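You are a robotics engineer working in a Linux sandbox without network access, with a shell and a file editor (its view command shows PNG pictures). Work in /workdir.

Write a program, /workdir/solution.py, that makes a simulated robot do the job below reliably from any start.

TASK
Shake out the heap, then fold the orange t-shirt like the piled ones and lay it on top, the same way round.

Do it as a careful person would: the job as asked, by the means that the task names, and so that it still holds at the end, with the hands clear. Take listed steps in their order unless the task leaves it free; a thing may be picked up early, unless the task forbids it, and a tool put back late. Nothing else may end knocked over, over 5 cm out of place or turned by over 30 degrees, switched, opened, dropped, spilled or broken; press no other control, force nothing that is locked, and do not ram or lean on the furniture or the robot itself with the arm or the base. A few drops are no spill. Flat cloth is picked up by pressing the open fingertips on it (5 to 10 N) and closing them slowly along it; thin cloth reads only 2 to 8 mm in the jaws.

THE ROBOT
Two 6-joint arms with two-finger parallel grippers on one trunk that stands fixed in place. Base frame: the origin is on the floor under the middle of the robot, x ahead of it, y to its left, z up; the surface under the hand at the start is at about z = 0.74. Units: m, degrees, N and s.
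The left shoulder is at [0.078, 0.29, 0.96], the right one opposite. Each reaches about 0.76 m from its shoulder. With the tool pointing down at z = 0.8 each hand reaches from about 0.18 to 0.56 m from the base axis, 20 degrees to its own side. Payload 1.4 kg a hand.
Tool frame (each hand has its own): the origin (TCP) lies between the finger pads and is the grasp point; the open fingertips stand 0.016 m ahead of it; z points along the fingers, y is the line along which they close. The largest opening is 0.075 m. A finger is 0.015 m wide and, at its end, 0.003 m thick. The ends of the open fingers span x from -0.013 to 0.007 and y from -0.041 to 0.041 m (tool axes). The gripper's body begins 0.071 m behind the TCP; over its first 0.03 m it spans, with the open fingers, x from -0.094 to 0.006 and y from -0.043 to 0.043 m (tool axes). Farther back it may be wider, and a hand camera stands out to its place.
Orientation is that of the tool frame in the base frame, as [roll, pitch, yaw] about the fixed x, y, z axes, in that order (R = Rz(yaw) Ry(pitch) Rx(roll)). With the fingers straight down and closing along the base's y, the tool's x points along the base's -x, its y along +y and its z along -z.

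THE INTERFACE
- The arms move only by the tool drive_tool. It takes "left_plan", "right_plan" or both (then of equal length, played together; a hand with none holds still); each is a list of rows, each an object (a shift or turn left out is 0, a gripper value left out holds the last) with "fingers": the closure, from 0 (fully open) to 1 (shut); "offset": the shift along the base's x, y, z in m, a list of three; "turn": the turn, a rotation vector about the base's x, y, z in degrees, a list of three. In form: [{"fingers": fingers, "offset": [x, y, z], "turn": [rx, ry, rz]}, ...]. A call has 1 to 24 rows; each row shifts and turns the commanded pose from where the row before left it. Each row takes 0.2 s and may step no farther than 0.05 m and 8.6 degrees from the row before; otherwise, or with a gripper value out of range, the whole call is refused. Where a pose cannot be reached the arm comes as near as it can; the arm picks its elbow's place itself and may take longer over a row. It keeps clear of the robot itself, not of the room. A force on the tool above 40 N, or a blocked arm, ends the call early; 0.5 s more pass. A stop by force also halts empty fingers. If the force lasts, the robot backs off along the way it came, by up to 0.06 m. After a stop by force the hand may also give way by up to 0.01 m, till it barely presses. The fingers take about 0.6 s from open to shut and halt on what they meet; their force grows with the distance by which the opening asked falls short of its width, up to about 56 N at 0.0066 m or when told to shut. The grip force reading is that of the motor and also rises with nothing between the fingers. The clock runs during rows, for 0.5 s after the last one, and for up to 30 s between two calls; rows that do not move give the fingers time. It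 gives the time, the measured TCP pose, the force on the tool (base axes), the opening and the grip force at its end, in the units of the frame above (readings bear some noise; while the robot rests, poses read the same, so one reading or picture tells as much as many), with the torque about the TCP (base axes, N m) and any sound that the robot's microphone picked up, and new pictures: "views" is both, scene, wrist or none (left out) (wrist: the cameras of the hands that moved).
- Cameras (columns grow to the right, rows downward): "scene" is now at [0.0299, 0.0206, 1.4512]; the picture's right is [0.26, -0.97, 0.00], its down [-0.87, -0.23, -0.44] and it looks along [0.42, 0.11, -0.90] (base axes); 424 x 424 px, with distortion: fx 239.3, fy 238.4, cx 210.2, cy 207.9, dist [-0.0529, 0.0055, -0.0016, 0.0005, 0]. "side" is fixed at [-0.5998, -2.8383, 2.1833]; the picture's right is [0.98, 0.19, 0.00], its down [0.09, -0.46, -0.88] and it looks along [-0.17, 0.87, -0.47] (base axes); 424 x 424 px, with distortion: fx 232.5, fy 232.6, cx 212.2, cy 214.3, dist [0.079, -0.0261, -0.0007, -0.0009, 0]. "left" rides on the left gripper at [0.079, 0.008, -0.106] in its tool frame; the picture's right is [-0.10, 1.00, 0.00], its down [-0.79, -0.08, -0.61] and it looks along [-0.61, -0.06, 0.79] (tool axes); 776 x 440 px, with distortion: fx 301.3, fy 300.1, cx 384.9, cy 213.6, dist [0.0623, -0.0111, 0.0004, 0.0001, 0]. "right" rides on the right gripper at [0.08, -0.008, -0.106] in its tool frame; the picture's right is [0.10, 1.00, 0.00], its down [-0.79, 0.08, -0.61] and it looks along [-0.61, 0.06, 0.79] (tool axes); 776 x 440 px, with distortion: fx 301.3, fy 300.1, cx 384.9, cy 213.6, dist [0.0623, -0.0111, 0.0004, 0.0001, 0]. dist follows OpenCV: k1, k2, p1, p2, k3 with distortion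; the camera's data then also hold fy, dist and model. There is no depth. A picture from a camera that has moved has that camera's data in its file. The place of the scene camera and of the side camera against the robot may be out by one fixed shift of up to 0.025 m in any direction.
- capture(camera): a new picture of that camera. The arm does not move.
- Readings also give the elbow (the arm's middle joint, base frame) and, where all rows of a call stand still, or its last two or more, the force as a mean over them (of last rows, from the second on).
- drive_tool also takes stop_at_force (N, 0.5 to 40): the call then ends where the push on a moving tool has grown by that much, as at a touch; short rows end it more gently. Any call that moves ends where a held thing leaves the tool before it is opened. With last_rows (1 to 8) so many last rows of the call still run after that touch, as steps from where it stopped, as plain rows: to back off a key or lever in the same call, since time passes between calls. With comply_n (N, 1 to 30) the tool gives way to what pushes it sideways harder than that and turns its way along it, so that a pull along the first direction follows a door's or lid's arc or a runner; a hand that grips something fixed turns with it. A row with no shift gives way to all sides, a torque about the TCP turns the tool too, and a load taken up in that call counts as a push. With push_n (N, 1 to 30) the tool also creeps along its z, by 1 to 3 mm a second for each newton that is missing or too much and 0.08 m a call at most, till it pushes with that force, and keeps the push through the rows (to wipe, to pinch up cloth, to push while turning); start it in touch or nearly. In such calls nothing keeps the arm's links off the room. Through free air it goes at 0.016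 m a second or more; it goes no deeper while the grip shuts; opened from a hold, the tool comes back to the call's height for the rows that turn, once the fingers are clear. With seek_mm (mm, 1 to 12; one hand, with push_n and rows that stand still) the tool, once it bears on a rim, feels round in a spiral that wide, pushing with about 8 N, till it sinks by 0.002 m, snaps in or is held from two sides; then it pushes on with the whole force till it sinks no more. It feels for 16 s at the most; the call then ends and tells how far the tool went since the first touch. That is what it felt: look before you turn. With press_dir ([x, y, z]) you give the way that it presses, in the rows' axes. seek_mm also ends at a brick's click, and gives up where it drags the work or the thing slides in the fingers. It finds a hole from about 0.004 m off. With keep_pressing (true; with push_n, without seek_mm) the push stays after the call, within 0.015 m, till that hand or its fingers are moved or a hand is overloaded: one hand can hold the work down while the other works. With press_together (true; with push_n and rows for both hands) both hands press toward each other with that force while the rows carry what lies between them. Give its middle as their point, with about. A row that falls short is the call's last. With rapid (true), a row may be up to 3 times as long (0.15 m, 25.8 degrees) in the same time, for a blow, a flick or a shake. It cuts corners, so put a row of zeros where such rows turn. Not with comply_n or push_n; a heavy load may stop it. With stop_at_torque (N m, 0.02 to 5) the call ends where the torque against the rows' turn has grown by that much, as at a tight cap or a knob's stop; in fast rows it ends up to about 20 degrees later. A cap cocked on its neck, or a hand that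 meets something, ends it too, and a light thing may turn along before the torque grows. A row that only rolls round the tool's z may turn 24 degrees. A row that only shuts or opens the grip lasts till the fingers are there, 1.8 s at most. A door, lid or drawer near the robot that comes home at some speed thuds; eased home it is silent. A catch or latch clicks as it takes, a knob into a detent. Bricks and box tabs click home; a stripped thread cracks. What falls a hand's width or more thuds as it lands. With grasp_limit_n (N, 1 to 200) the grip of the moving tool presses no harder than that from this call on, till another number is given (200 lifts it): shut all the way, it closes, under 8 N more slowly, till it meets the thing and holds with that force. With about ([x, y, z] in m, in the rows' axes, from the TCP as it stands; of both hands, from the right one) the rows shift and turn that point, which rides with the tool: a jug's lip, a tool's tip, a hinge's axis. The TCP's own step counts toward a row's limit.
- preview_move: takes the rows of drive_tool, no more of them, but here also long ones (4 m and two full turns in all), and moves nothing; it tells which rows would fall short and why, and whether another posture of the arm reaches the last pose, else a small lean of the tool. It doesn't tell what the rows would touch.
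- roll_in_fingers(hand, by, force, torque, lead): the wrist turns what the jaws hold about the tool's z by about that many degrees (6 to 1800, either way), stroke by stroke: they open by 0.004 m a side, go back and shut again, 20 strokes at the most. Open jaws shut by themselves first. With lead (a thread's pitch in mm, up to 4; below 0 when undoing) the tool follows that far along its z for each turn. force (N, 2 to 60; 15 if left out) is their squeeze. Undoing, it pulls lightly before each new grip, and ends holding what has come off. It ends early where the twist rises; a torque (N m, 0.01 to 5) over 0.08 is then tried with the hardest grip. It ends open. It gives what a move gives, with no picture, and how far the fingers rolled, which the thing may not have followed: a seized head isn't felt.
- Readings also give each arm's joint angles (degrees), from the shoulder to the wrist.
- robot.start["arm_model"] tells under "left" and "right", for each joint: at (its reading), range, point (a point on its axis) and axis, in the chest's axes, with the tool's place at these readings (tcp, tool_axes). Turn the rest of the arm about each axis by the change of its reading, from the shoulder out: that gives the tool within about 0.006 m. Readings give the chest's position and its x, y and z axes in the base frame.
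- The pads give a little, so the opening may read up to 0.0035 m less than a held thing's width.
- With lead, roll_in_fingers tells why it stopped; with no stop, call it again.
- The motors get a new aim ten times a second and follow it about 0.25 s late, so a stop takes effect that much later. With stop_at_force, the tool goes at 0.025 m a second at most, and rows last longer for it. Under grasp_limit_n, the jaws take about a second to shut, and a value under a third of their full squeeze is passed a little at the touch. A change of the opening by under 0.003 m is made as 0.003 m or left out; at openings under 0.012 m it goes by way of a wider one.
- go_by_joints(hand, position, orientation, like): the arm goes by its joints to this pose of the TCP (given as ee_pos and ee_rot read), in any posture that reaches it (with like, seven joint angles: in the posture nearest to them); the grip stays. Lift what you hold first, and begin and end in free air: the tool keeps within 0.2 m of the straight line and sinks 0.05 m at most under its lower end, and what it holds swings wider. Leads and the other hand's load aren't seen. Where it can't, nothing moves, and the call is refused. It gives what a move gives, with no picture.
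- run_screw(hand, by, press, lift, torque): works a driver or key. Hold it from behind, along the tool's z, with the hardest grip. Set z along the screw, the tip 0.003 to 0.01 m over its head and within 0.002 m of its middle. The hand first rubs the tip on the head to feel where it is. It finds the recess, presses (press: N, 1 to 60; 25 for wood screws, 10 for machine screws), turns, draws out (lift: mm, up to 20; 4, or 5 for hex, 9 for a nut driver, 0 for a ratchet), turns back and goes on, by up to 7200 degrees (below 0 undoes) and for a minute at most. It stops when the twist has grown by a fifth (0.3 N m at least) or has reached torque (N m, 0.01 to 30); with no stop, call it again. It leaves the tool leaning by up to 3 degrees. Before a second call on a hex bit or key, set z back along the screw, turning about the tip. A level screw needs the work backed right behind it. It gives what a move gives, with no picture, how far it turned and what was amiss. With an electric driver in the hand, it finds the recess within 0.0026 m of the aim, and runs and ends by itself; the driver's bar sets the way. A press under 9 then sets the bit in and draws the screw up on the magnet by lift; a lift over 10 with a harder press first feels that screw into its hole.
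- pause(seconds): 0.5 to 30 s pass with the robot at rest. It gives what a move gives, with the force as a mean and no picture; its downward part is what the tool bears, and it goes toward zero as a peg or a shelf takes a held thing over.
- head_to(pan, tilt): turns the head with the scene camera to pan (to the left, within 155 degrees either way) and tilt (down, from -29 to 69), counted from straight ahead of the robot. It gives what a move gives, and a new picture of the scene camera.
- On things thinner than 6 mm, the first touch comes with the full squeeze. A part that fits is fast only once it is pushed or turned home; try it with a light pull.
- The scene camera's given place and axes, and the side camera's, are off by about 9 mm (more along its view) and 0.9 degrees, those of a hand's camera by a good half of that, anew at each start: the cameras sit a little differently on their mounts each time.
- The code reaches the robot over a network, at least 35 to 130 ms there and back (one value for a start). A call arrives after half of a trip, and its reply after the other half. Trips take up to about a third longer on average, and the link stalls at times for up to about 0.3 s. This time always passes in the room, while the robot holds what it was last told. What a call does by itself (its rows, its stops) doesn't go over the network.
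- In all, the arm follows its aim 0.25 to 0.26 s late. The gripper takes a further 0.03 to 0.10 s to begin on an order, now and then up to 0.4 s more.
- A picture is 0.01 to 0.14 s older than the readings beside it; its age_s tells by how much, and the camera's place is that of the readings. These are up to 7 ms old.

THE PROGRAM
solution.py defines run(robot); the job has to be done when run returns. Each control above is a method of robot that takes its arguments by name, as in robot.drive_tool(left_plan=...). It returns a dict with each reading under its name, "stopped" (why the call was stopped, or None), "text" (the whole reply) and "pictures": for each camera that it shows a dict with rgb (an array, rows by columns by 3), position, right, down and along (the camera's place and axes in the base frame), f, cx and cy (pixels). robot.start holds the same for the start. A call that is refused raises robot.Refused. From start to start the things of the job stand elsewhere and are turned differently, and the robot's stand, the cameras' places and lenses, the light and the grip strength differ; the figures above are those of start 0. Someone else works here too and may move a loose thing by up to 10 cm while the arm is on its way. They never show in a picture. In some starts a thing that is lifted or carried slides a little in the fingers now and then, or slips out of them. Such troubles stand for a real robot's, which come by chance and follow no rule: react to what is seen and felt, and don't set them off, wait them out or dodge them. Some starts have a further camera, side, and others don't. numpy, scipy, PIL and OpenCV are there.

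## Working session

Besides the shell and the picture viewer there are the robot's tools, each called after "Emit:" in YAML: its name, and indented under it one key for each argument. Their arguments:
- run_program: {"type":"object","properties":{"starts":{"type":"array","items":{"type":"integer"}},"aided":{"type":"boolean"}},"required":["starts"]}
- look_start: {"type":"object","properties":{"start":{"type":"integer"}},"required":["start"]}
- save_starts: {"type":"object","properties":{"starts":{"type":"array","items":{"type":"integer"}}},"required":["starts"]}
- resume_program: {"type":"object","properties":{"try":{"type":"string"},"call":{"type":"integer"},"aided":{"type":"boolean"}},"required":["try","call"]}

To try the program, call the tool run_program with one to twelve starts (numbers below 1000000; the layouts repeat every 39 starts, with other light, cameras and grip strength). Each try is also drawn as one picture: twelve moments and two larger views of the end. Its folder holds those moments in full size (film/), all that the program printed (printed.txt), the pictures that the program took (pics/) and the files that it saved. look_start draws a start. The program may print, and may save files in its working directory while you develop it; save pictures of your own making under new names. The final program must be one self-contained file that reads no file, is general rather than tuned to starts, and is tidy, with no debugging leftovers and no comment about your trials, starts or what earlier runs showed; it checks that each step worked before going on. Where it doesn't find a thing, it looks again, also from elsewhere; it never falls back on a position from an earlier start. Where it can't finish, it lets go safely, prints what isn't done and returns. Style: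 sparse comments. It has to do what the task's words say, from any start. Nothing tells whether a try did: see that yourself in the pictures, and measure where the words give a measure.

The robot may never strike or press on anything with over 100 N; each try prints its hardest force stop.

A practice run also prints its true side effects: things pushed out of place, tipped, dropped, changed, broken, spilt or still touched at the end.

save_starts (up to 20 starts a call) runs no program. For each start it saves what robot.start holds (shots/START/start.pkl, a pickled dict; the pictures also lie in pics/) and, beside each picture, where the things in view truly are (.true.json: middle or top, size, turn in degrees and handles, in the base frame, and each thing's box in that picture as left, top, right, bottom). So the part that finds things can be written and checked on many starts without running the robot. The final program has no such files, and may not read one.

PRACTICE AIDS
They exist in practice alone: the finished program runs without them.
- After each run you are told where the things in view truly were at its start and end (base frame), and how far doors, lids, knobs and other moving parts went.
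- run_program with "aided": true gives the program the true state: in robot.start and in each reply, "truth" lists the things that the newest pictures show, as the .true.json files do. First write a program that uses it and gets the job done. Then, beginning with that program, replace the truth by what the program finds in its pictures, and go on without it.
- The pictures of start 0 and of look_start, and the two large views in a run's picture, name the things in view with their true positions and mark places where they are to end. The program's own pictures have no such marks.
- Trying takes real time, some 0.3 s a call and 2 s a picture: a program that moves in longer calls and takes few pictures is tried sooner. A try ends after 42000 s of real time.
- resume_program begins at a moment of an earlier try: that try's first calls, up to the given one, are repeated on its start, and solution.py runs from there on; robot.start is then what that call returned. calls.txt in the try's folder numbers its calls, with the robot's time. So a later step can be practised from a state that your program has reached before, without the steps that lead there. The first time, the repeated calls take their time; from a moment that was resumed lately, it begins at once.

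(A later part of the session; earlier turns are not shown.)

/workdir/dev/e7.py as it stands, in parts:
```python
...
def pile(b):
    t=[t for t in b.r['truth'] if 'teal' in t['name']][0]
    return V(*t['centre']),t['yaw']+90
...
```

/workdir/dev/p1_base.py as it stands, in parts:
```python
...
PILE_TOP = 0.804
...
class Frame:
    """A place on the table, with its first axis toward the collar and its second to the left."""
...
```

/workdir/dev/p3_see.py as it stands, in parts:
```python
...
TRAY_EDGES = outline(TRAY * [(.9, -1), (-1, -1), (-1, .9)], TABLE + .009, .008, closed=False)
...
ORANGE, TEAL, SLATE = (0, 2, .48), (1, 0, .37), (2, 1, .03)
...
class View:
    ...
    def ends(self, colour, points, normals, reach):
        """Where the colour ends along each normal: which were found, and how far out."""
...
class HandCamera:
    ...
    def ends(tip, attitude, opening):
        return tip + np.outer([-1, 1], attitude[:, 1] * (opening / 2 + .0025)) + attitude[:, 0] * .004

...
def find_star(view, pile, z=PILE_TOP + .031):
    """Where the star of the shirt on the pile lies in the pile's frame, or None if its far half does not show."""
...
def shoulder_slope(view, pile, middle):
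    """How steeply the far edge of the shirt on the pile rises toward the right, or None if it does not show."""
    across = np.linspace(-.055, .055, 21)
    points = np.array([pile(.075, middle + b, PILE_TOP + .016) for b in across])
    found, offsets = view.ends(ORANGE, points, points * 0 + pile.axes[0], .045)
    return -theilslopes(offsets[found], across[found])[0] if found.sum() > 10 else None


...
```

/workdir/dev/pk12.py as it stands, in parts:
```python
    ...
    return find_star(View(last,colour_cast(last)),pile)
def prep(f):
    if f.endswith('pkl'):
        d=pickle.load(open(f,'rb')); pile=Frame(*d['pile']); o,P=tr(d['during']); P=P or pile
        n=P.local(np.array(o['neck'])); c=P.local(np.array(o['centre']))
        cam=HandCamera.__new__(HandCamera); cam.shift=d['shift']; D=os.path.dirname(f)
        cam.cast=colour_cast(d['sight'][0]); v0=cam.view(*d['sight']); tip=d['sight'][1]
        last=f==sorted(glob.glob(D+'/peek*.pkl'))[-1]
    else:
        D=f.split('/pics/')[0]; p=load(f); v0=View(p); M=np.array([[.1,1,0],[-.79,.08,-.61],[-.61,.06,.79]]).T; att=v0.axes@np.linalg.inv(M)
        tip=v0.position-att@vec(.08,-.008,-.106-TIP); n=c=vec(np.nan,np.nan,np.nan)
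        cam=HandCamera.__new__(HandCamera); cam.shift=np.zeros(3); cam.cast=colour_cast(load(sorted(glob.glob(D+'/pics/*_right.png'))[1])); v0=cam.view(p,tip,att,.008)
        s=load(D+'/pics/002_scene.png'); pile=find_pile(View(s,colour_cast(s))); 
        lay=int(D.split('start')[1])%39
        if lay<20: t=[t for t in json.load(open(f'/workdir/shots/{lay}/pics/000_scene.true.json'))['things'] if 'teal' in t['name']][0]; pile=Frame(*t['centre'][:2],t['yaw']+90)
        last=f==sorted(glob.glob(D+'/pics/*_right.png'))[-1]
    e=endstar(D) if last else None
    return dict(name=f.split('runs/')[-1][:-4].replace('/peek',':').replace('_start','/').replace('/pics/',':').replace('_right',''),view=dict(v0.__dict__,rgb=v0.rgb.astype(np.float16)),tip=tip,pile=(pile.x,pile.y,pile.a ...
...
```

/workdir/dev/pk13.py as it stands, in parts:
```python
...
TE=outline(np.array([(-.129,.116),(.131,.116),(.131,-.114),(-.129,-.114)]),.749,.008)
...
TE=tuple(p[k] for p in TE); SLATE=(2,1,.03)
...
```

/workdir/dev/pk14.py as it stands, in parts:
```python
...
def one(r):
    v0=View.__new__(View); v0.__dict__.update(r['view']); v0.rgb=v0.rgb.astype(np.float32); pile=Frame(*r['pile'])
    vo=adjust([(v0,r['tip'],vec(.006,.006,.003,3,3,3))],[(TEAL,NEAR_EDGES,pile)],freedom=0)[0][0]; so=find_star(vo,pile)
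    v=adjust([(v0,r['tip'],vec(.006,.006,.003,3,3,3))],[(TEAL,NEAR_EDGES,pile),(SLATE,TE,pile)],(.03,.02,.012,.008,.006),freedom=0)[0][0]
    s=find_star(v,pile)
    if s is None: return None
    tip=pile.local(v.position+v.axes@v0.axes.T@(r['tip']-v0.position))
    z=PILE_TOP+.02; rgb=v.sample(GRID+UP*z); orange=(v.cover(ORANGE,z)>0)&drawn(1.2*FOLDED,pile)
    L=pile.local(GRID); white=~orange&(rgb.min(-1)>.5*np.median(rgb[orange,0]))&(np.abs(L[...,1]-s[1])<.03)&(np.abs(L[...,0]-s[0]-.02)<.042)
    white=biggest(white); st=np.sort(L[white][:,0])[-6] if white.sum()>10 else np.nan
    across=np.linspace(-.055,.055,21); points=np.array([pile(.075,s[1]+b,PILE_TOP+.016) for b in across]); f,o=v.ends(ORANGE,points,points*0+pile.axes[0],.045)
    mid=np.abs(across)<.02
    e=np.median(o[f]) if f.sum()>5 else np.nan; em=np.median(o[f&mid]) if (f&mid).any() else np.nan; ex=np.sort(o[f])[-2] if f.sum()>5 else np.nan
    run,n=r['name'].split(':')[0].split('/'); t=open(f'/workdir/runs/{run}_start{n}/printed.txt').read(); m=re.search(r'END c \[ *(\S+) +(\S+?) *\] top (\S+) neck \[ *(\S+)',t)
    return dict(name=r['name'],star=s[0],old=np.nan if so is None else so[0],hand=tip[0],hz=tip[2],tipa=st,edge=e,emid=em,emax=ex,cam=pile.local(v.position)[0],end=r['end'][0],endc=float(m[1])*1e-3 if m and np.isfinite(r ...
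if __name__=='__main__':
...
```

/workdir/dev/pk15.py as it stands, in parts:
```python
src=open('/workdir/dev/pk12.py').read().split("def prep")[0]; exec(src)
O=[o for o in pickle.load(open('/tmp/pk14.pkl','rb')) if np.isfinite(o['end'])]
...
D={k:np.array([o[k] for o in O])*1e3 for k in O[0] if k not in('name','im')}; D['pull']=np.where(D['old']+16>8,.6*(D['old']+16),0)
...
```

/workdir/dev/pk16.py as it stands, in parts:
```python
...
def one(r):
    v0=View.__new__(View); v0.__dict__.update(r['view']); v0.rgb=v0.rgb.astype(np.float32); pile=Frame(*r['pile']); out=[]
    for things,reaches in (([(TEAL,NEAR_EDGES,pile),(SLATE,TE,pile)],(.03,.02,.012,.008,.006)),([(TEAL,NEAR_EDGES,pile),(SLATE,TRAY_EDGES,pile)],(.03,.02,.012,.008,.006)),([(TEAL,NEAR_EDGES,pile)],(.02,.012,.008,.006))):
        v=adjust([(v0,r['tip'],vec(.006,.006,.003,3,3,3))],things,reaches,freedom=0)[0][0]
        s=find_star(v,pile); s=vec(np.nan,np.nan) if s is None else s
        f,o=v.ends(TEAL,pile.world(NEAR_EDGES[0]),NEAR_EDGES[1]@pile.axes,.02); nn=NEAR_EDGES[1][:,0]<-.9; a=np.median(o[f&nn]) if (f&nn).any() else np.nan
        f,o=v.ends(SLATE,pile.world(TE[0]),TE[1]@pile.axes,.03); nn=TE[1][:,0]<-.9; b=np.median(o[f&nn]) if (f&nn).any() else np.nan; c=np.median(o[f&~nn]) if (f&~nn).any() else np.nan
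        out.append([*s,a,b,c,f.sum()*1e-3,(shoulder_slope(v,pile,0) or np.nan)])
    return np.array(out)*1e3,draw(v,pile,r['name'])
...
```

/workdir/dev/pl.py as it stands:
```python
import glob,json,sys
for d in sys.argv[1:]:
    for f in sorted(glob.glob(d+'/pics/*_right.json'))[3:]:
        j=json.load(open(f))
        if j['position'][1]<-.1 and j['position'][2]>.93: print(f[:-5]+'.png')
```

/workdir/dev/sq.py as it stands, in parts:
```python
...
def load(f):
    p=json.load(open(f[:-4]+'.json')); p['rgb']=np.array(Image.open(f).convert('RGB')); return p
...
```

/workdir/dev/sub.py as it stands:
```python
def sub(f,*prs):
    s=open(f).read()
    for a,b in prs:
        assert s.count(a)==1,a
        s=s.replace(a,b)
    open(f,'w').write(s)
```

Emit:
run_program:
  starts: [496,480,484,483,491,462,463,464,465,466,467,468]

```text
start 496: the program ran to its end; ended at 267 s after 104 calls; force stops 0; side effects: none; picture: runs/069_start496/film.png
truly, at the start (base frame, m): orange baby t-shirt middle [0.502, 0.213, 0.742], its own corners (two of the hem, then the upper outer ends) [[0.347, 0.377, 0.742], [0.3, 0.112, 0.744], [0.552, -0.009, 0.743], [0.626, 0.403, 0.743]], the middle of its top edge [0.661, 0.184, 0.742], 100% lying open; folded teal t-shirt middle [0.42, -0.228, 0.794], turned -117.0 degrees; folded blue t-shirt middle [0.422, -0.233, 0.774], turned -117.0 degrees; folded cream t-shirt middle [0.418, -0.233, 0.754], turned -118.0 degrees; clothes tray middle [0.421, -0.228, 0.746], turned -117.0 degrees
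truly, at the end (base frame, m): orange baby t-shirt middle [0.415, -0.229, 0.818], its own corners (two of the hem, then the upper outer ends) [[0.475, -0.226, 0.825], [0.452, -0.305, 0.809], [0.422, -0.22, 0.825], [0.442, -0.229, 0.811]], the middle of its top edge [0.494, -0.275, 0.805], 28% lying open; folded teal t-shirt middle [0.42, -0.228, 0.794], turned -117.0 degrees

start 480: the program ran to its end; ended at 279 s after 108 calls; force stops 0; side effects: none; picture: runs/069_start480/film.png
truly, at the start (base frame, m): orange baby t-shirt middle [0.427, 0.252, 0.742], its own corners (two of the hem, then the upper outer ends) [[0.304, 0.442, 0.742], [0.21, 0.19, 0.744], [0.436, 0.025, 0.743], [0.583, 0.417, 0.743]], the middle of its top edge [0.578, 0.195, 0.742], 100% lying open; folded teal t-shirt middle [0.368, -0.177, 0.794], turned -100.0 degrees; folded blue t-shirt middle [0.371, -0.183, 0.774], turned -99.0 degrees; folded cream t-shirt middle [0.368, -0.186, 0.754], turned -101.0 degrees; clothes tray middle [0.369, -0.176, 0.746], turned -100.0 degrees
truly, at the end (base frame, m): orange baby t-shirt middle [0.361, -0.178, 0.819], its own corners (two of the hem, then the upper outer ends) [[0.426, -0.146, 0.809], [0.418, -0.265, 0.808], [0.383, -0.156, 0.832], [0.371, -0.169, 0.809]], the middle of its top edge [0.447, -0.195, 0.806], 28% lying open

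start 484: the program ran to its end; ended at 286 s after 114 calls; force stops 0; side effects: none; picture: runs/069_start484/film.png
truly, at the start (base frame, m): orange baby t-shirt middle [0.419, 0.196, 0.742], its own corners (two of the hem, then the upper outer ends) [[0.246, 0.343, 0.742], [0.228, 0.074, 0.744], [0.492, -0.019, 0.743], [0.52, 0.398, 0.743]], the middle of its top edge [0.579, 0.185, 0.742], 100% lying open; folded teal t-shirt middle [0.361, -0.213, 0.794], turned -105.0 degrees; folded blue t-shirt middle [0.363, -0.221, 0.774], turned -104.0 degrees; folded cream t-shirt middle [0.36, -0.223, 0.754], turned -106.0 degrees; clothes tray middle [0.362, -0.213, 0.746], turned -105.0 degrees
truly, at the end (base frame, m): orange baby t-shirt middle [0.343, -0.211, 0.819], its own corners (two of the hem, then the upper outer ends) [[0.391, -0.213, 0.812], [0.407, -0.267, 0.809], [0.368, -0.182, 0.83], [0.354, -0.209, 0.813]], the middle of its top edge [0.438, -0.232, 0.806], 27% lying open

start 483: the program ran to its end; ended at 289 s after 111 calls; force stops 0; side effects: none; picture: runs/069_start483/film.png
truly, at the start (base frame, m): orange baby t-shirt middle [0.39, 0.091, 0.742], its own corners (two of the hem, then the upper outer ends) [[0.213, 0.232, 0.742], [0.203, -0.037, 0.744], [0.47, -0.121, 0.743], [0.485, 0.297, 0.743]], the middle of its top edge [0.55, 0.085, 0.742], 100% lying open; folded teal t-shirt middle [0.382, -0.28, 0.794], turned -111.0 degrees; folded blue t-shirt middle [0.384, -0.287, 0.774], turned -111.0 degrees; folded cream t-shirt middle [0.38, -0.288, 0.754], turned -112.0 degrees; clothes tray middle [0.383, -0.279, 0.746], turned -111.0 degrees
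truly, at the end (base frame, m): orange baby t-shirt middle [0.372, -0.279, 0.817], its own corners (two of the hem, then the upper outer ends) [[0.446, -0.251, 0.811], [0.42, -0.345, 0.814], [0.396, -0.278, 0.816], [0.393, -0.266, 0.811]], the middle of its top edge [0.452, -0.32, 0.806], 29% lying open; folded teal t-shirt middle [0.381, -0.278, 0.794], turned -113.0 degrees; folded blue t-shirt middle [0.384, -0.286, 0.774], turned -112.0 degrees; folded cream t-shirt middle [0.38, -0.287, 0.754], turned -113.0 degrees; clothes tray middle [0.383, -0.279, 0.746], turned -111.0 degrees

start 491: the program ran to its end; ended at 274 s after 110 calls; force stops 0; side effects: none; picture: runs/069_start491/film.png
truly, at the start (base frame, m): orange baby t-shirt middle [0.384, 0.219, 0.742], its own corners (two of the hem, then the upper outer ends) [[0.174, 0.303, 0.742], [0.243, 0.043, 0.744], [0.522, 0.039, 0.743], [0.416, 0.443, 0.743]], the middle of its top edge [0.54, 0.26, 0.742], 100% lying open; folded teal t-shirt middle [0.296, -0.242, 0.794], turned -81.0 degrees; folded blue t-shirt middle [0.3, -0.235, 0.774], turned -80.0 degrees; folded cream t-shirt middle [0.298, -0.239, 0.754], turned -81.0 degrees; clothes tray middle [0.296, -0.241, 0.746], turned -81.0 degrees
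truly, at the end (base frame, m): orange baby t-shirt middle [0.283, -0.242, 0.818], its own corners (two of the hem, then the upper outer ends) [[0.318, -0.17, 0.808], [0.338, -0.261, 0.81], [0.296, -0.228, 0.821], [0.317, -0.242, 0.815]], the middle of its top edge [0.376, -0.222, 0.806], 30% lying open; folded teal t-shirt middle [0.295, -0.242, 0.794], turned -81.0 degrees; folded blue t-shirt middle [0.3, -0.235, 0.774], turned -80.0 degrees; folded cream t-shirt middle [0.298, -0.239, 0.754], turned -81.0 degrees; clothes tray middle [0.296, -0.241, 0.746], turned -81.0 degrees

start 462: the program ran to its end; ended at 242 s after 101 calls; force stops 0; side effects: none; picture: runs/069_start462/film.png
truly, at the start (base frame, m): orange baby t-shirt middle [0.385, 0.068, 0.742], its own corners (two of the hem, then the upper outer ends) [[0.234, 0.237, 0.742], [0.18, -0.027, 0.744], [0.43, -0.154, 0.743], [0.513, 0.256, 0.743]], the middle of its top edge [0.543, 0.036, 0.742], 100% lying open; folded teal t-shirt middle [0.299, -0.385, 0.794], turned -90.0 degrees; folded blue t-shirt middle [0.303, -0.383, 0.774], turned -89.0 degrees; folded cream t-shirt middle [0.299, -0.387, 0.754], turned -91.0 degrees; clothes tray middle [0.3, -0.384, 0.746], turned -90.0 degrees
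truly, at the end (base frame, m): orange baby t-shirt middle [0.279, -0.388, 0.819], its own corners (two of the hem, then the upper outer ends) [[0.331, -0.376, 0.812], [0.345, -0.402, 0.809], [0.284, -0.374, 0.831], [0.278, -0.379, 0.813]], the middle of its top edge [0.369, -0.377, 0.806], 27% lying open; folded teal t-shirt middle [0.298, -0.385, 0.794], turned -90.0 degrees; folded blue t-shirt middle [0.303, -0.383, 0.774], turned -89.0 degrees; folded cream t-shirt middle [0.299, -0.387, 0.754], turned -91.0 degrees; clothes tray middle [0.3, -0.384, 0.746], turned -90.0 degrees

start 463: the program ran to its end; ended at 290 s after 113 calls; force stops 0; side effects: none; picture: runs/069_start463/film.png
truly, at the start (base frame, m): orange baby t-shirt middle [0.371, 0.065, 0.742], its own corners (two of the hem, then the upper outer ends) [[0.182, 0.191, 0.742], [0.195, -0.078, 0.744], [0.468, -0.139, 0.743], [0.448, 0.278, 0.743]], the middle of its top edge [0.531, 0.073, 0.742], 100% lying open; folded teal t-shirt middle [0.328, -0.349, 0.794], turned -81.0 degrees; folded blue t-shirt middle [0.332, -0.342, 0.774], turned -81.0 degrees; folded cream t-shirt middle [0.33, -0.345, 0.754], turned -82.0 degrees; clothes tray middle [0.329, -0.348, 0.746], turned -81.0 degrees
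truly, at the end (base frame, m): orange baby t-shirt middle [0.329, -0.351, 0.817], its own corners (two of the hem, then the upper outer ends) [[0.382, -0.309, 0.813], [0.392, -0.411, 0.813], [0.363, -0.338, 0.822], [0.339, -0.324, 0.814]], the middle of its top edge [0.421, -0.346, 0.795], 30% lying open; folded teal t-shirt middle [0.327, -0.348, 0.794], turned -81.0 degrees; folded blue t-shirt middle [0.331, -0.341, 0.774], turned -81.0 degrees; folded cream t-shirt middle [0.329, -0.345, 0.754], turned -82.0 degrees; clothes tray middle [0.329, -0.348, 0.746], turned -81.0 degrees

start 464: the program ran to its end; ended at 289 s after 113 calls; force stops 0; side effects: none; picture: runs/069_start464/film.png
truly, at the start (base frame, m): orange baby t-shirt middle [0.383, 0.26, 0.742], its own corners (two of the hem, then the upper outer ends) [[0.196, 0.389, 0.742], [0.205, 0.12, 0.744], [0.477, 0.054, 0.743], [0.463, 0.472, 0.743]], the middle of its top edge [0.543, 0.265, 0.742], 100% lying open; folded teal t-shirt middle [0.398, -0.169, 0.794], turned -84.0 degrees; folded blue t-shirt middle [0.403, -0.163, 0.774], turned -83.0 degrees; folded cream t-shirt middle [0.401, -0.168, 0.754], turned -85.0 degrees; clothes tray middle [0.399, -0.168, 0.746], turned -84.0 degrees
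truly, at the end (base frame, m): orange baby t-shirt middle [0.375, -0.165, 0.819], its own corners (two of the hem, then the upper outer ends) [[0.415, -0.128, 0.809], [0.455, -0.182, 0.811], [0.39, -0.156, 0.828], [0.37, -0.149, 0.815]], the middle of its top edge [0.466, -0.167, 0.806], 28% lying open
Not done: the shirt sticks out beyond the pile

start 465: the program ran to its end; ended at 281 s after 109 calls; force stops 0; side effects: none; picture: runs/069_start465/film.png
truly, at the start (base frame, m): orange baby t-shirt middle [0.429, 0.245, 0.742], its own corners (two of the hem, then the upper outer ends) [[0.262, 0.398, 0.742], [0.234, 0.13, 0.744], [0.494, 0.028, 0.743], [0.538, 0.443, 0.743]], the middle of its top edge [0.589, 0.228, 0.742], 100% lying open; folded teal t-shirt middle [0.412, -0.208, 0.794], turned -59.0 degrees; folded blue t-shirt middle [0.413, -0.207, 0.774], turned -59.0 degrees; folded cream t-shirt middle [0.412, -0.21, 0.754], turned -60.0 degrees; clothes tray middle [0.412, -0.207, 0.746], turned -59.0 degrees; pizza box right side middle [0.434, 0.302, 0.571], turned to 0.0 degrees (shut 90.0, open 0.0)
truly, at the end (base frame, m): orange baby t-shirt middle [0.411, -0.211, 0.819], its own corners (two of the hem, then the upper outer ends) [[0.45, -0.148, 0.815], [0.488, -0.213, 0.81], [0.421, -0.166, 0.829], [0.427, -0.205, 0.81]], the middle of its top edge [0.49, -0.167, 0.803], 27% lying open
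truly, parts that move: pizza box right side turns from 90 (shut) to 0 (open) degrees: 0 at the start, 0 to 0 on the way, 0 at the end

start 466: the program ran to its end; ended at 257 s after 101 calls; force stops 0; side effects: none; picture: runs/069_start466/film.png
truly, at the start (base frame, m): orange baby t-shirt middle [0.428, 0.211, 0.742], its own corners (two of the hem, then the upper outer ends) [[0.247, 0.348, 0.742], [0.244, 0.079, 0.744], [0.513, 0.001, 0.743], [0.518, 0.419, 0.743]], the middle of its top edge [0.588, 0.209, 0.742], 100% lying open; folded teal t-shirt middle [0.434, -0.241, 0.794], turned -88.0 degrees; folded blue t-shirt middle [0.439, -0.238, 0.774], turned -87.0 degrees; folded cream t-shirt middle [0.436, -0.242, 0.754], turned -88.0 degrees; clothes tray middle [0.435, -0.241, 0.746], turned -88.0 degrees
truly, at the end (base frame, m): orange baby t-shirt middle [0.431, -0.244, 0.816], its own corners (two of the hem, then the upper outer ends) [[0.49, -0.202, 0.808], [0.487, -0.288, 0.811], [0.456, -0.218, 0.823], [0.455, -0.247, 0.809]], the middle of its top edge [0.529, -0.238, 0.796], 30% lying open

start 467: the program ran to its end; ended at 260 s after 106 calls; force stops 0; side effects: none; picture: runs/069_start467/film.png
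truly, at the start (base frame, m): orange baby t-shirt middle [0.462, 0.041, 0.742], its own corners (two of the hem, then the upper outer ends) [[0.275, 0.17, 0.742], [0.284, -0.099, 0.744], [0.556, -0.165, 0.743], [0.543, 0.253, 0.743]], the middle of its top edge [0.622, 0.046, 0.742], 100% lying open; folded teal t-shirt middle [0.374, -0.368, 0.794], turned -89.0 degrees; folded blue t-shirt middle [0.379, -0.366, 0.774], turned -89.0 degrees; folded cream t-shirt middle [0.375, -0.37, 0.754], turned -90.0 degrees; clothes tray middle [0.375, -0.367, 0.746], turned -89.0 degrees
truly, at the end (base frame, m): orange baby t-shirt middle [0.366, -0.367, 0.816], its own corners (two of the hem, then the upper outer ends) [[0.409, -0.362, 0.812], [0.417, -0.468, 0.811], [0.409, -0.355, 0.825], [0.406, -0.375, 0.81]], the middle of its top edge [0.463, -0.35, 0.805], 32% lying open; folded teal t-shirt middle [0.374, -0.368, 0.794], turned -89.0 degrees; folded blue t-shirt middle [0.379, -0.366, 0.774], turned -89.0 degrees; folded cream t-shirt middle [0.375, -0.37, 0.754], turned -90.0 degrees; clothes tray middle [0.375, -0.367, 0.746], turned -89.0 degrees

start 468: the program ran to its end; ended at 247 s after 102 calls; force stops 0; side effects: none; picture: runs/069_start468/film.png
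truly, at the start (base frame, m): orange baby t-shirt middle [0.483, 0.076, 0.742], its own corners (two of the hem, then the upper outer ends) [[0.283, 0.181, 0.742], [0.325, -0.085, 0.744], [0.602, -0.117, 0.743], [0.538, 0.296, 0.743]], the middle of its top edge [0.642, 0.101, 0.742], 100% lying open; folded teal t-shirt middle [0.427, -0.403, 0.794], turned -96.0 degrees; folded blue t-shirt middle [0.43, -0.406, 0.774], turned -96.0 degrees; folded cream t-shirt middle [0.426, -0.41, 0.754], turned -97.0 degrees; clothes tray middle [0.428, -0.402, 0.746], turned -96.0 degrees
truly, at the end (base frame, m): orange baby t-shirt middle [0.417, -0.392, 0.819], its own corners (two of the hem, then the upper outer ends) [[0.476, -0.385, 0.809], [0.448, -0.483, 0.823], [0.454, -0.377, 0.825], [0.446, -0.395, 0.812]], the middle of its top edge [0.504, -0.398, 0.806], 30% lying open; folded teal t-shirt middle [0.427, -0.403, 0.794], turned -96.0 degrees; folded blue t-shirt middle [0.43, -0.406, 0.774], turned -96.0 degrees; folded cream t-shirt middle [0.426, -0.41, 0.754], turned -97.0 degrees; clothes tray middle [0.428, -0.402, 0.746], turned -96.0 degrees
```

```bash
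cd /workdir; python dev/fin.py 069 496 480 484 483 491 462 463 464 465 466 467 468
```

```text
 496 beyond near  -2 far  -6 right  -3 left  -3 | size 167 x 152 (176 x 158) fill 0.90 turn   4 star [-26. -11.] 
 480 beyond near   2 far  -7 right   4 left   1 | size 171 x 163 (176 x 158) fill 0.91 turn   1 star [-31.  -9.] 
 484 beyond near  16 far  -6 right   0 left   7 | size 187 x 166 (176 x 158) fill 0.81 turn  14 star [-35.  -9.] 
 483 beyond near  -2 far -16 right   8 left  -8 | size 158 x 158 (176 x 158) fill 0.92 turn  -4 star [-40.  -7.] 
 491 beyond near   9 far   3 right   3 left  14 | size 188 x 175 (176 x 158) fill 0.87 turn   7 star [-26.  -7.] 
 462 beyond near  16 far -13 right  -1 left  -6 | size 179 x 151 (176 x 158) fill 0.83 turn   7 star [-34.  -5.] 
 463 beyond near  -4 far  -0 right  17 left  -2 | size 172 x 173 (176 x 158) fill 0.85 turn  -5 star [-18.   1.] 
 464 beyond near  23 far -15 right -10 left   9 | size 183 x 157 (176 x 158) fill 0.85 turn   7 star [-41. -10.] Not done: the shirt sticks out beyond the pile; 
 465 beyond near  -5 far   1 right   1 left  -5 | size 172 x 154 (176 x 158) fill 0.90 turn  -0 star [-26.  -7.] 
 466 beyond near  -3 far  -7 right  -4 left  10 | size 166 x 164 (176 x 158) fill 0.89 turn  -1 star [-20.  -1.] 
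 467 beyond near   7 far  -5 right  11 left  19 | size 178 x 187 (176 x 158) fill 0.82 turn  16 star [-24.   9.] 
 468 beyond near  -1 far  -7 right   2 left  13 | size 168 x 173 (176 x 158) fill 0.85 turn  -1 star [-21.  19.] 
```

View /workdir/m.png

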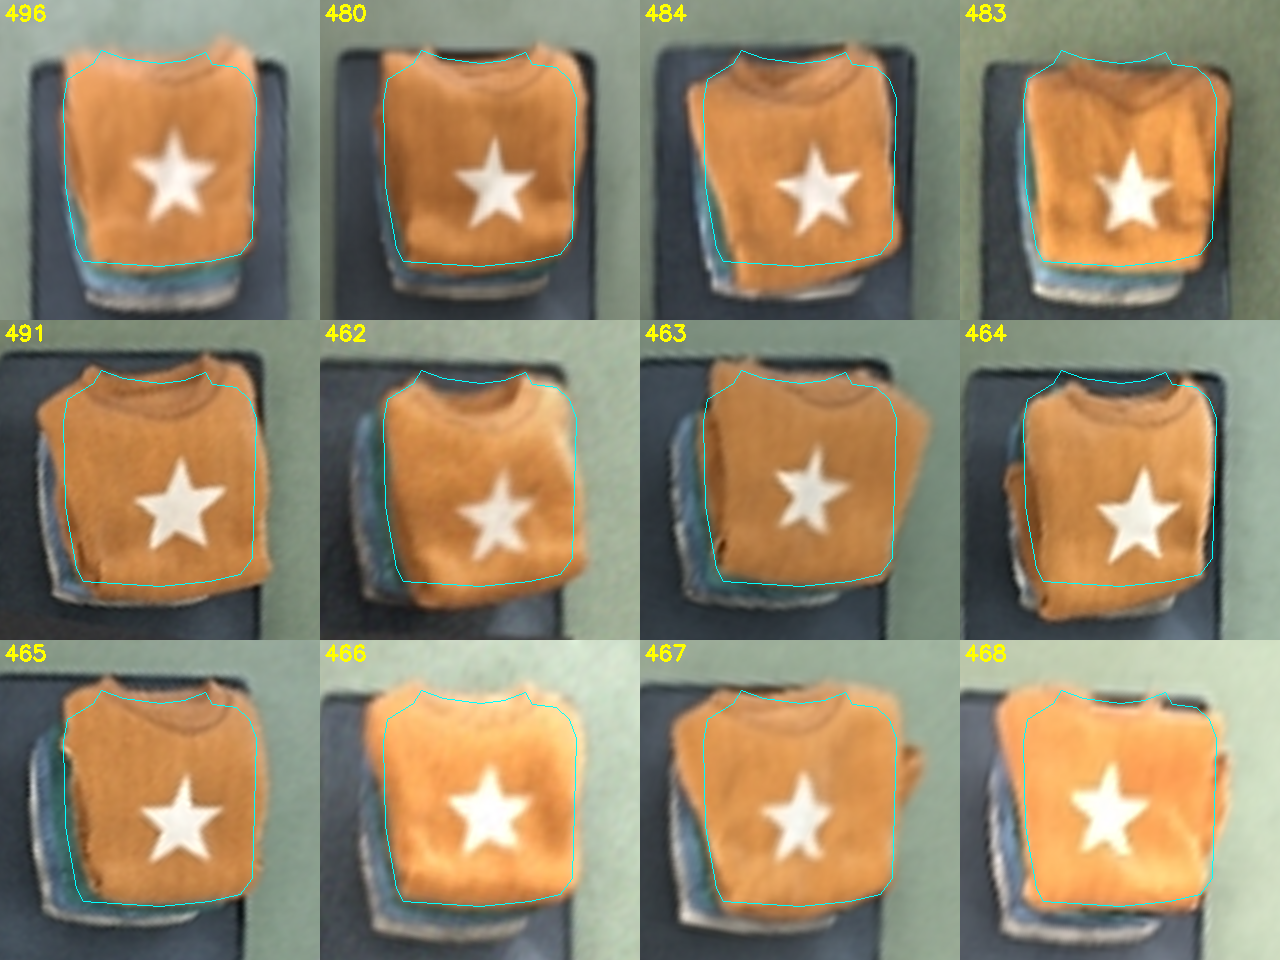

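```bash
cd /workdir; python - <<'E'
from PIL import Image
import numpy as np,glob,cv2
T=[]
for s in (484,462,464,465,467,496):
    f=sorted(glob.glob(f'/workdir/runs/069_start{s}/pics/*_right.png'))[-1]
    for g in (f,f.replace('right','left')):
        im=cv2.resize(np.array(Image.open(g).convert('RGB')),(388,220),interpolation=cv2.INTER_AREA); cv2.putText(im,str(s),(4,16),0,.5,(255,255,0),1); T.append(im)
Image.fromarray(np.vstack([np.hstack(T[i:i+4]) for i in (0,4,8)])).save('/workdir/m.png')
E
```

```text
(no output)
```

View /workdir/m.png

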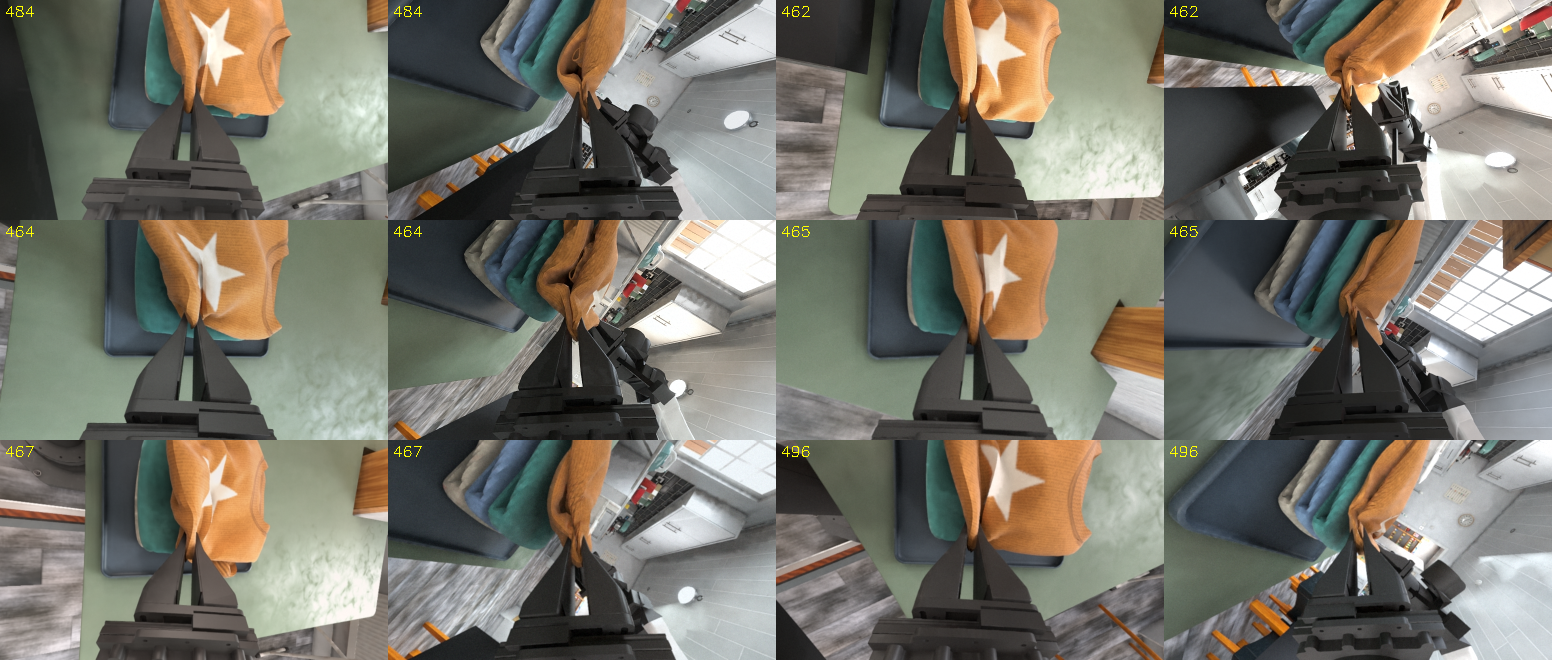

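```bash
cd /workdir; python - <<'E'
exec(open('dev/sub.py').read())
sub('dev/pk12.py',("        last=f==sorted(glob.glob(D+'/pics/*_right.png'))[-1]","        if lay in LAY: pile=Frame(*LAY[lay])\n        last=f==sorted(glob.glob(D+'/pics/*_right.png'))[-1]"),
("def prep(f):","LAY={23:(.296,-.242,9),24:(.335,-.4,10),25:(.314,-.289,1),26:(.365,-.405,-13),27:(.39,-.317,1),28:(.418,-.232,-26),29:(.385,-.164,14),30:(.285,-.333,3),31:(.344,-.212,11),32:(.352,-.393,9),33:(.299,-.385,0),34:(.328,-.349,9),35:(.398,-.169,6),36:(.412,-.208,31),37:(.434,-.241,2),38:(.374,-.368,1)}\ndef prep(f):"))
sub('dev/pk14.py',("(SLATE,TE,pile)","(SLATE,TRAY_EDGES,pile)"),("    s=find_star(v,pile)\n    if s is None: return None\n",""),
("    z=PILE_TOP+.02;","""    s=find_star(v,pile,(PILE_TOP+.022+tip[2])/2)
    if s is None: return None
    ac=tip[1]+np.linspace(.012,.09,14); pts=np.array([pile(-.06,b,tip[2]) for b in ac]); f,o=v.ends(ORANGE,pts,pts*0-pile.axes[0],.05)
    prof=np.where(f,-.06-o,np.nan); k=theilslopes(prof[f],ac[f]) if f.sum()>5 else (np.nan,np.nan); sl=shoulder_slope(v,pile,s[1])
    z=PILE_TOP+.02;"""),
("return dict(name=r['name'],","return dict(name=r['name'],prof=prof,fl=k[1]+.045*k[0],fr=k[1]-.045*k[0],fm=k[1],aside=s[1],hy=tip[1],endy=r['end'][1],sl=np.nan if sl is None else sl*.1,"))
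s=open('dev/pk15.py').read().split("O.sort(")[0]
s=s.replace("im=im)","im=im,nl=-.083-np.percentile(c[np.abs(c[:,1]-.04)<.012,0],.5),nr=-.083-np.percentile(c[np.abs(c[:,1]+.04)<.012,0],.5),left=hi[1]-.079,right=-.079-lo[1],sl_=np.percentile(c[np.abs(c[:,1]-.05)<.012,0],99.5)-.08,sr_=np.percentile(c[np.abs(c[:,1]+.05)<.012,0],99.5)-.08,ty=np.percentile(c[np.abs(c[:,0]-.045)<.012,1],[.5,99.5]).mean(),by=np.percentile(c[np.abs(c[:,0]+.05)<.012,1],[.5,99.5]).mean())")
open('dev/pk15.py','w').write(s)
E
python dev/pk12.py $(ls runs/*/peek*.pkl) $(python dev/pl.py runs/06[45689]_*); python dev/pk14.py; python dev/pk15.py
cat > dev/rg2.py <<'E'
import pickle,numpy as np,itertools
O=pickle.load(open('/tmp/pk15.pkl','rb')); D={k:np.array([o[k] for o in O])*1e3 for k in O[0] if k not in('name','im')}
new=np.array([o['name'][:3]>='068' for o in O])
D['pull']=np.where(new,-np.clip(.7*(-43-D['hand'])-.4*(D['star']+17),-25,8),np.where(D['old']+16>8,.6*(D['old']+16),0))
P=D.pop('prof'); print('profile',np.nanmean(P,0).round(),np.isfinite(P).mean(0).round(1))
D['nd']=D['nl']-D['nr']; D['fd']=D['fl']-D['fr']; D['sd']=D['sl_']-D['sr_']; D['lean']=D['ty']-D['by']
for k,v in D.items(): print(k,'%.0f±%.1f (new %.0f±%.1f)'%(np.nanmean(v[~new]),np.nanstd(v[~new]),np.nanmean(v[new]),np.nanstd(v[new])),end='; ')
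print()
if __name__=='__main__':
  for y in('nl','nr','nd','near','end','ty','by','lean'):
    res=[]
    for n in(1,2,3):
        for fs in itertools.combinations(['star','hand','hz','fl','fr','fm','fd','sl','aside','hy'],n):
            fs=fs+('pull',); X=np.c_[tuple(D[f] for f in fs)+(np.ones(len(O)),)]; k=np.isfinite(X).all(1)&np.isfinite(D[y]); b=np.linalg.lstsq(X[k],D[y][k],rcond=None)[0]
            res.append((n,round(np.std(X[k]@b-D[y][k]),1),fs,b.round(2).tolist(),int(k.sum())))
    for n in(1,2,3):
        for r in sorted(x for x in res if x[0]==n)[:3-n//2-n//3]: print(y,*r[1:])
E
python dev/rg2.py
```

```text
206
profile [-52. -54. -55. -56. -57. -58. -59. -60. -62. -62. -62. -52. -38. -32.] [1.  1.  1.  1.  1.  1.  1.  1.  1.  1.  1.  0.7 0.2 0.1]
fl -67±9.8 (new -68±7.5); fr -53±13.0 (new -46±6.7); fm -60±8.9 (new -57±5.8); aside 3±7.5 (new 1±6.6); hy -50±9.9 (new -50±7.6); endy 2±8.2 (new -1±7.2); sl 4±9.0 (new 2±7.3); star -14±8.0 (new -14±5.7); old -15±7.7 (new -15±6.7); hand -41±10.3 (new -38±6.6); hz 844±7.2 (new 842±6.6); tipa 23±9.8 (new 26±10.4); edge 1±10.2 (new 6±9.3); emid -1±10.3 (new 4±9.7); emax 10±11.3 (new 14±8.7); cam -90±13.5 (new -84±12.6); end -25±11.1 (new -25±9.0); endc -9±9.9 (new nan±nan); endn 86±11.3 (new nan±nan); n 89±10.2 (new nan±nan); nz 800±6.0 (new nan±nan); c -2±9.2 (new nan±nan); near 1±10.0 (new 1±8.8); far -3±7.9 (new -3±6.4); nl 1±11.1 (new 3±10.4); nr 3±10.9 (new 0±5.3); left 3±9.1 (new 3±7.9); right -1±7.8 (new 0±6.6); sl_ 3±10.4 (new 3±7.7); sr_ 1±8.9 (new 1±7.4); ty 1±7.4 (new 2±6.2); by -1±7.4 (new -3±5.3); pull 1±3.2 (new 5±4.4); nd -1±6.7 (new 2±6.7); fd -14±14.6 (new -22±8.2); sd 2±8.3 (new 2±7.1); lean 3±8.0 (new 5±6.5); 
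nl 9.3 ('fm', 'pull') [-0.79, 0.63, -46.16] 118
nl 9.7 ('fl', 'pull') [-0.54, 0.07, -34.95] 118
nl 10.0 ('hand', 'pull') [-0.52, 0.39, -20.27] 118
nl 9.1 ('fm', 'sl', 'pull') [-0.85, 0.21, 0.71, -50.64] 118
nl 9.1 ('hand', 'fl', 'pull') [-0.41, -0.46, 0.57, -47.27] 118
nl 8.9 ('hand', 'fl', 'sl', 'pull') [-0.46, -0.47, 0.21, 0.66, -50.89] 118
nr 7.5 ('fm', 'pull') [-0.84, 0.2, -47.83] 118
nr 7.6 ('hand', 'pull') [-0.7, 0.16, -26.85] 118
nr 8.1 ('fr', 'pull') [-0.49, 0.02, -23.07] 118
nr 7.1 ('hand', 'fm', 'pull') [-0.39, -0.53, 0.37, -46.04] 118
nr 7.1 ('star', 'hand', 'pull') [-0.45, -0.63, 0.56, -31.21] 118
nr 6.8 ('hand', 'fm', 'hy', 'pull') [-0.46, -0.52, -0.23, 0.46, -59.62] 118
nd 6.2 ('fd', 'pull') [-0.17, 0.32, -3.76] 118
nd 6.4 ('fr', 'pull') [0.16, 0.22, 7.36] 118
nd 6.4 ('sl', 'pull') [0.22, 0.5, -2.22] 118
nd 6.0 ('fd', 'sl', 'pull') [-0.15, 0.19, 0.34, -4.19] 118
nd 6.1 ('fd', 'aside', 'pull') [-0.21, 0.2, 0.2, -4.61] 118
nd 5.9 ('fd', 'sl', 'aside', 'pull') [-0.19, 0.17, 0.16, 0.24, -4.81] 118
near 7.3 ('fm', 'pull') [-0.86, 0.46, -50.12] 118
near 8.1 ('hand', 'pull') [-0.6, 0.25, -23.54] 118
near 8.2 ('fr', 'pull') [-0.46, 0.21, -22.76] 118
near 7.1 ('star', 'fm', 'pull') [-0.28, -0.76, 0.65, -49.05] 118
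near 7.2 ('fm', 'hy', 'pull') [-0.88, -0.11, 0.49, -57.0] 118
near 7.0 ('star', 'fm', 'hy', 'pull') [-0.27, -0.79, -0.1, 0.67, -55.3] 118
end 8.0 ('star', 'pull') [1.1, -1.04, -7.26] 118
end 9.9 ('fm', 'pull') [0.56, -0.51, 9.24] 118
end 10.1 ('fl', 'pull') [0.38, -0.1, 0.29] 118
end 7.7 ('star', 'hy', 'pull') [1.1, 0.24, -1.05, 4.68] 118
end 7.9 ('star', 'fm', 'pull') [1.01, 0.23, -1.21, 5.41] 118
end 7.5 ('star', 'fm', 'hy', 'pull') [0.98, 0.29, 0.27, -1.27, 22.21] 118
ty 6.5 ('aside', 'pull') [0.39, 0.15, 0.02] 118
ty 6.5 ('sl', 'pull') [0.33, 0.32, -0.46] 118
ty 6.9 ('hy', 'pull') [0.17, 0.3, 9.03] 118
ty 6.0 ('sl', 'aside', 'pull') [0.29, 0.35, 0.17, -0.89] 118
ty 6.2 ('hand', 'aside', 'pull') [0.26, 0.48, -0.25, 11.34] 118
ty 5.9 ('fd', 'sl', 'aside', 'pull') [-0.08, 0.27, 0.41, 0.07, -1.96] 118
by 5.7 ('hy', 'pull') [0.43, 0.07, 19.43] 118
by 6.3 ('aside', 'pull') [0.44, -0.09, -2.52] 118
by 6.7 ('fd', 'pull') [0.15, 0.24, 0.25] 118
by 5.5 ('aside', 'hy', 'pull') [0.25, 0.35, -0.03, 15.24] 118
by 5.5 ('fd', 'hy', 'pull') [0.11, 0.4, 0.17, 19.6] 118
by 5.4 ('fd', 'aside', 'hy', 'pull') [0.07, 0.2, 0.35, 0.06, 16.2] 118
lean 6.8 ('sl', 'pull') [0.43, 0.24, 1.02] 118
lean 7.1 ('hand', 'pull') [0.35, -0.26, 17.81] 118
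lean 7.3 ('fd', 'pull') [-0.18, 0.05, 0.1] 118
lean 6.4 ('sl', 'hy', 'pull') [0.41, -0.23, 0.25, -10.44] 118
lean 6.5 ('fd', 'sl', 'pull') [-0.14, 0.4, 0.1, -0.79] 118
lean 6.2 ('fd', 'sl', 'hy', 'pull') [-0.12, 0.39, -0.2, 0.13, -10.63] 118/workdir/dev/rg2.py:7: RuntimeWarning: Mean of empty slice
  for k,v in D.items(): print(k,'%.0f±%.1f (new %.0f±%.1f)'%(np.nanmean(v[~new]),np.nanstd(v[~new]),np.nanmean(v[new]),np.nanstd(v[new])),end='; ')
numpy/lib/_nanfunctions_impl.py:2015: RuntimeWarning: Degrees of freedom <= 0 for slice.
  var = nanvar(a, axis=axis, dtype=dtype, out=out, ddof=ddof,
```

```bash
cd /workdir; wc -l solution.py dev/p*_*.py | tail -30; grep -n "def " dev/p4_job.py
```

```text
    404 dev/p3_see.py
    168 dev/p4_023.py
    204 dev/p4_035.py
    258 dev/p4_038.py
    253 dev/p4_040.py
    322 dev/p4_042.py
    363 dev/p4_043.py
    349 dev/p4_044.py
    352 dev/p4_047.py
    391 dev/p4_048.py
    396 dev/p4_049.py
    384 dev/p4_050.py
    390 dev/p4_051.py
    388 dev/p4_052.py
    469 dev/p4_054.py
    500 dev/p4_058.py
    512 dev/p4_059.py
    518 dev/p4_060.py
    523 dev/p4_061.py
    525 dev/p4_062.py
    528 dev/p4_063.py
    533 dev/p4_064.py
    533 dev/p4_065.py
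    536 dev/p4_066.py
    537 dev/p4_068.py
    538 dev/p4_069.py
    205 dev/p4_hang.py
    538 dev/p4_job.py
    192 dev/p4_old.py
  27359 total
17:def crease_of(back, side):
23:def pair(frame, z, half, pitch, attitude):
29:def by_corners(frame, height, half, pitch, spread, tilt=10):
35:def flanking(frame, z, half, pitch=0, tilt=60, roll=0):
40:def astride(frame, z, half, pitch):
45:def arch(start, end, height):
53:def span(hand, tip):
58:def reaching(hand, tip, heading):
65:def within_reach(frame, half):
72:    def __init__(self, robot):
81:    def view(self, reading):
86:    def bare_view(self):
93:    def see(self, scene):
107:    def look(self):
117:    def calibrate(self):
137:    def standing(self, hand):
153:    def overhang(self, back, side, goal):
163:    def track_pile(self):
170:    def landing(self, view, grip):
179:    def peek(self):
190:    def tray_rim(self):
195:    def berth(self):
202:    def aims(self, wish):
205:    def carry(self, *wishes, **options):
208:    def swing(self, *wishes, **options):
212:    def set_down(self, poses, opening, force, dips=None):
239:    def take(self, wish):
251:    def straddle(self, wish, opening, *others, level=False):
257:    def slide(self, starts, ends):
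269:    def put_down(self):
284:    def shake_out(self):
300:    def draw_out(self):
313:    def shake_and_lay(self, half, *lift):
317:        def holding(along, height, pitch=45, spread=.8):
333:    def smooth(self):
341:    def fold_right(self):
345:    def fold_left(self):
352:    def fold_side(self, back, side, shift):
371:        def holding(out, up, share):
392:    def fold_hem(self):
412:    def stack(self):
433:    def drape(self, start, half, length, high):
440:        def holding(share, z):
466:    def pat(self):
480:    def attempt(self, step):
491:    def following(self, step):
497:    def flaws(self):
507:    def do(self):
524:    def give_up(self):
530:def run(robot):
```

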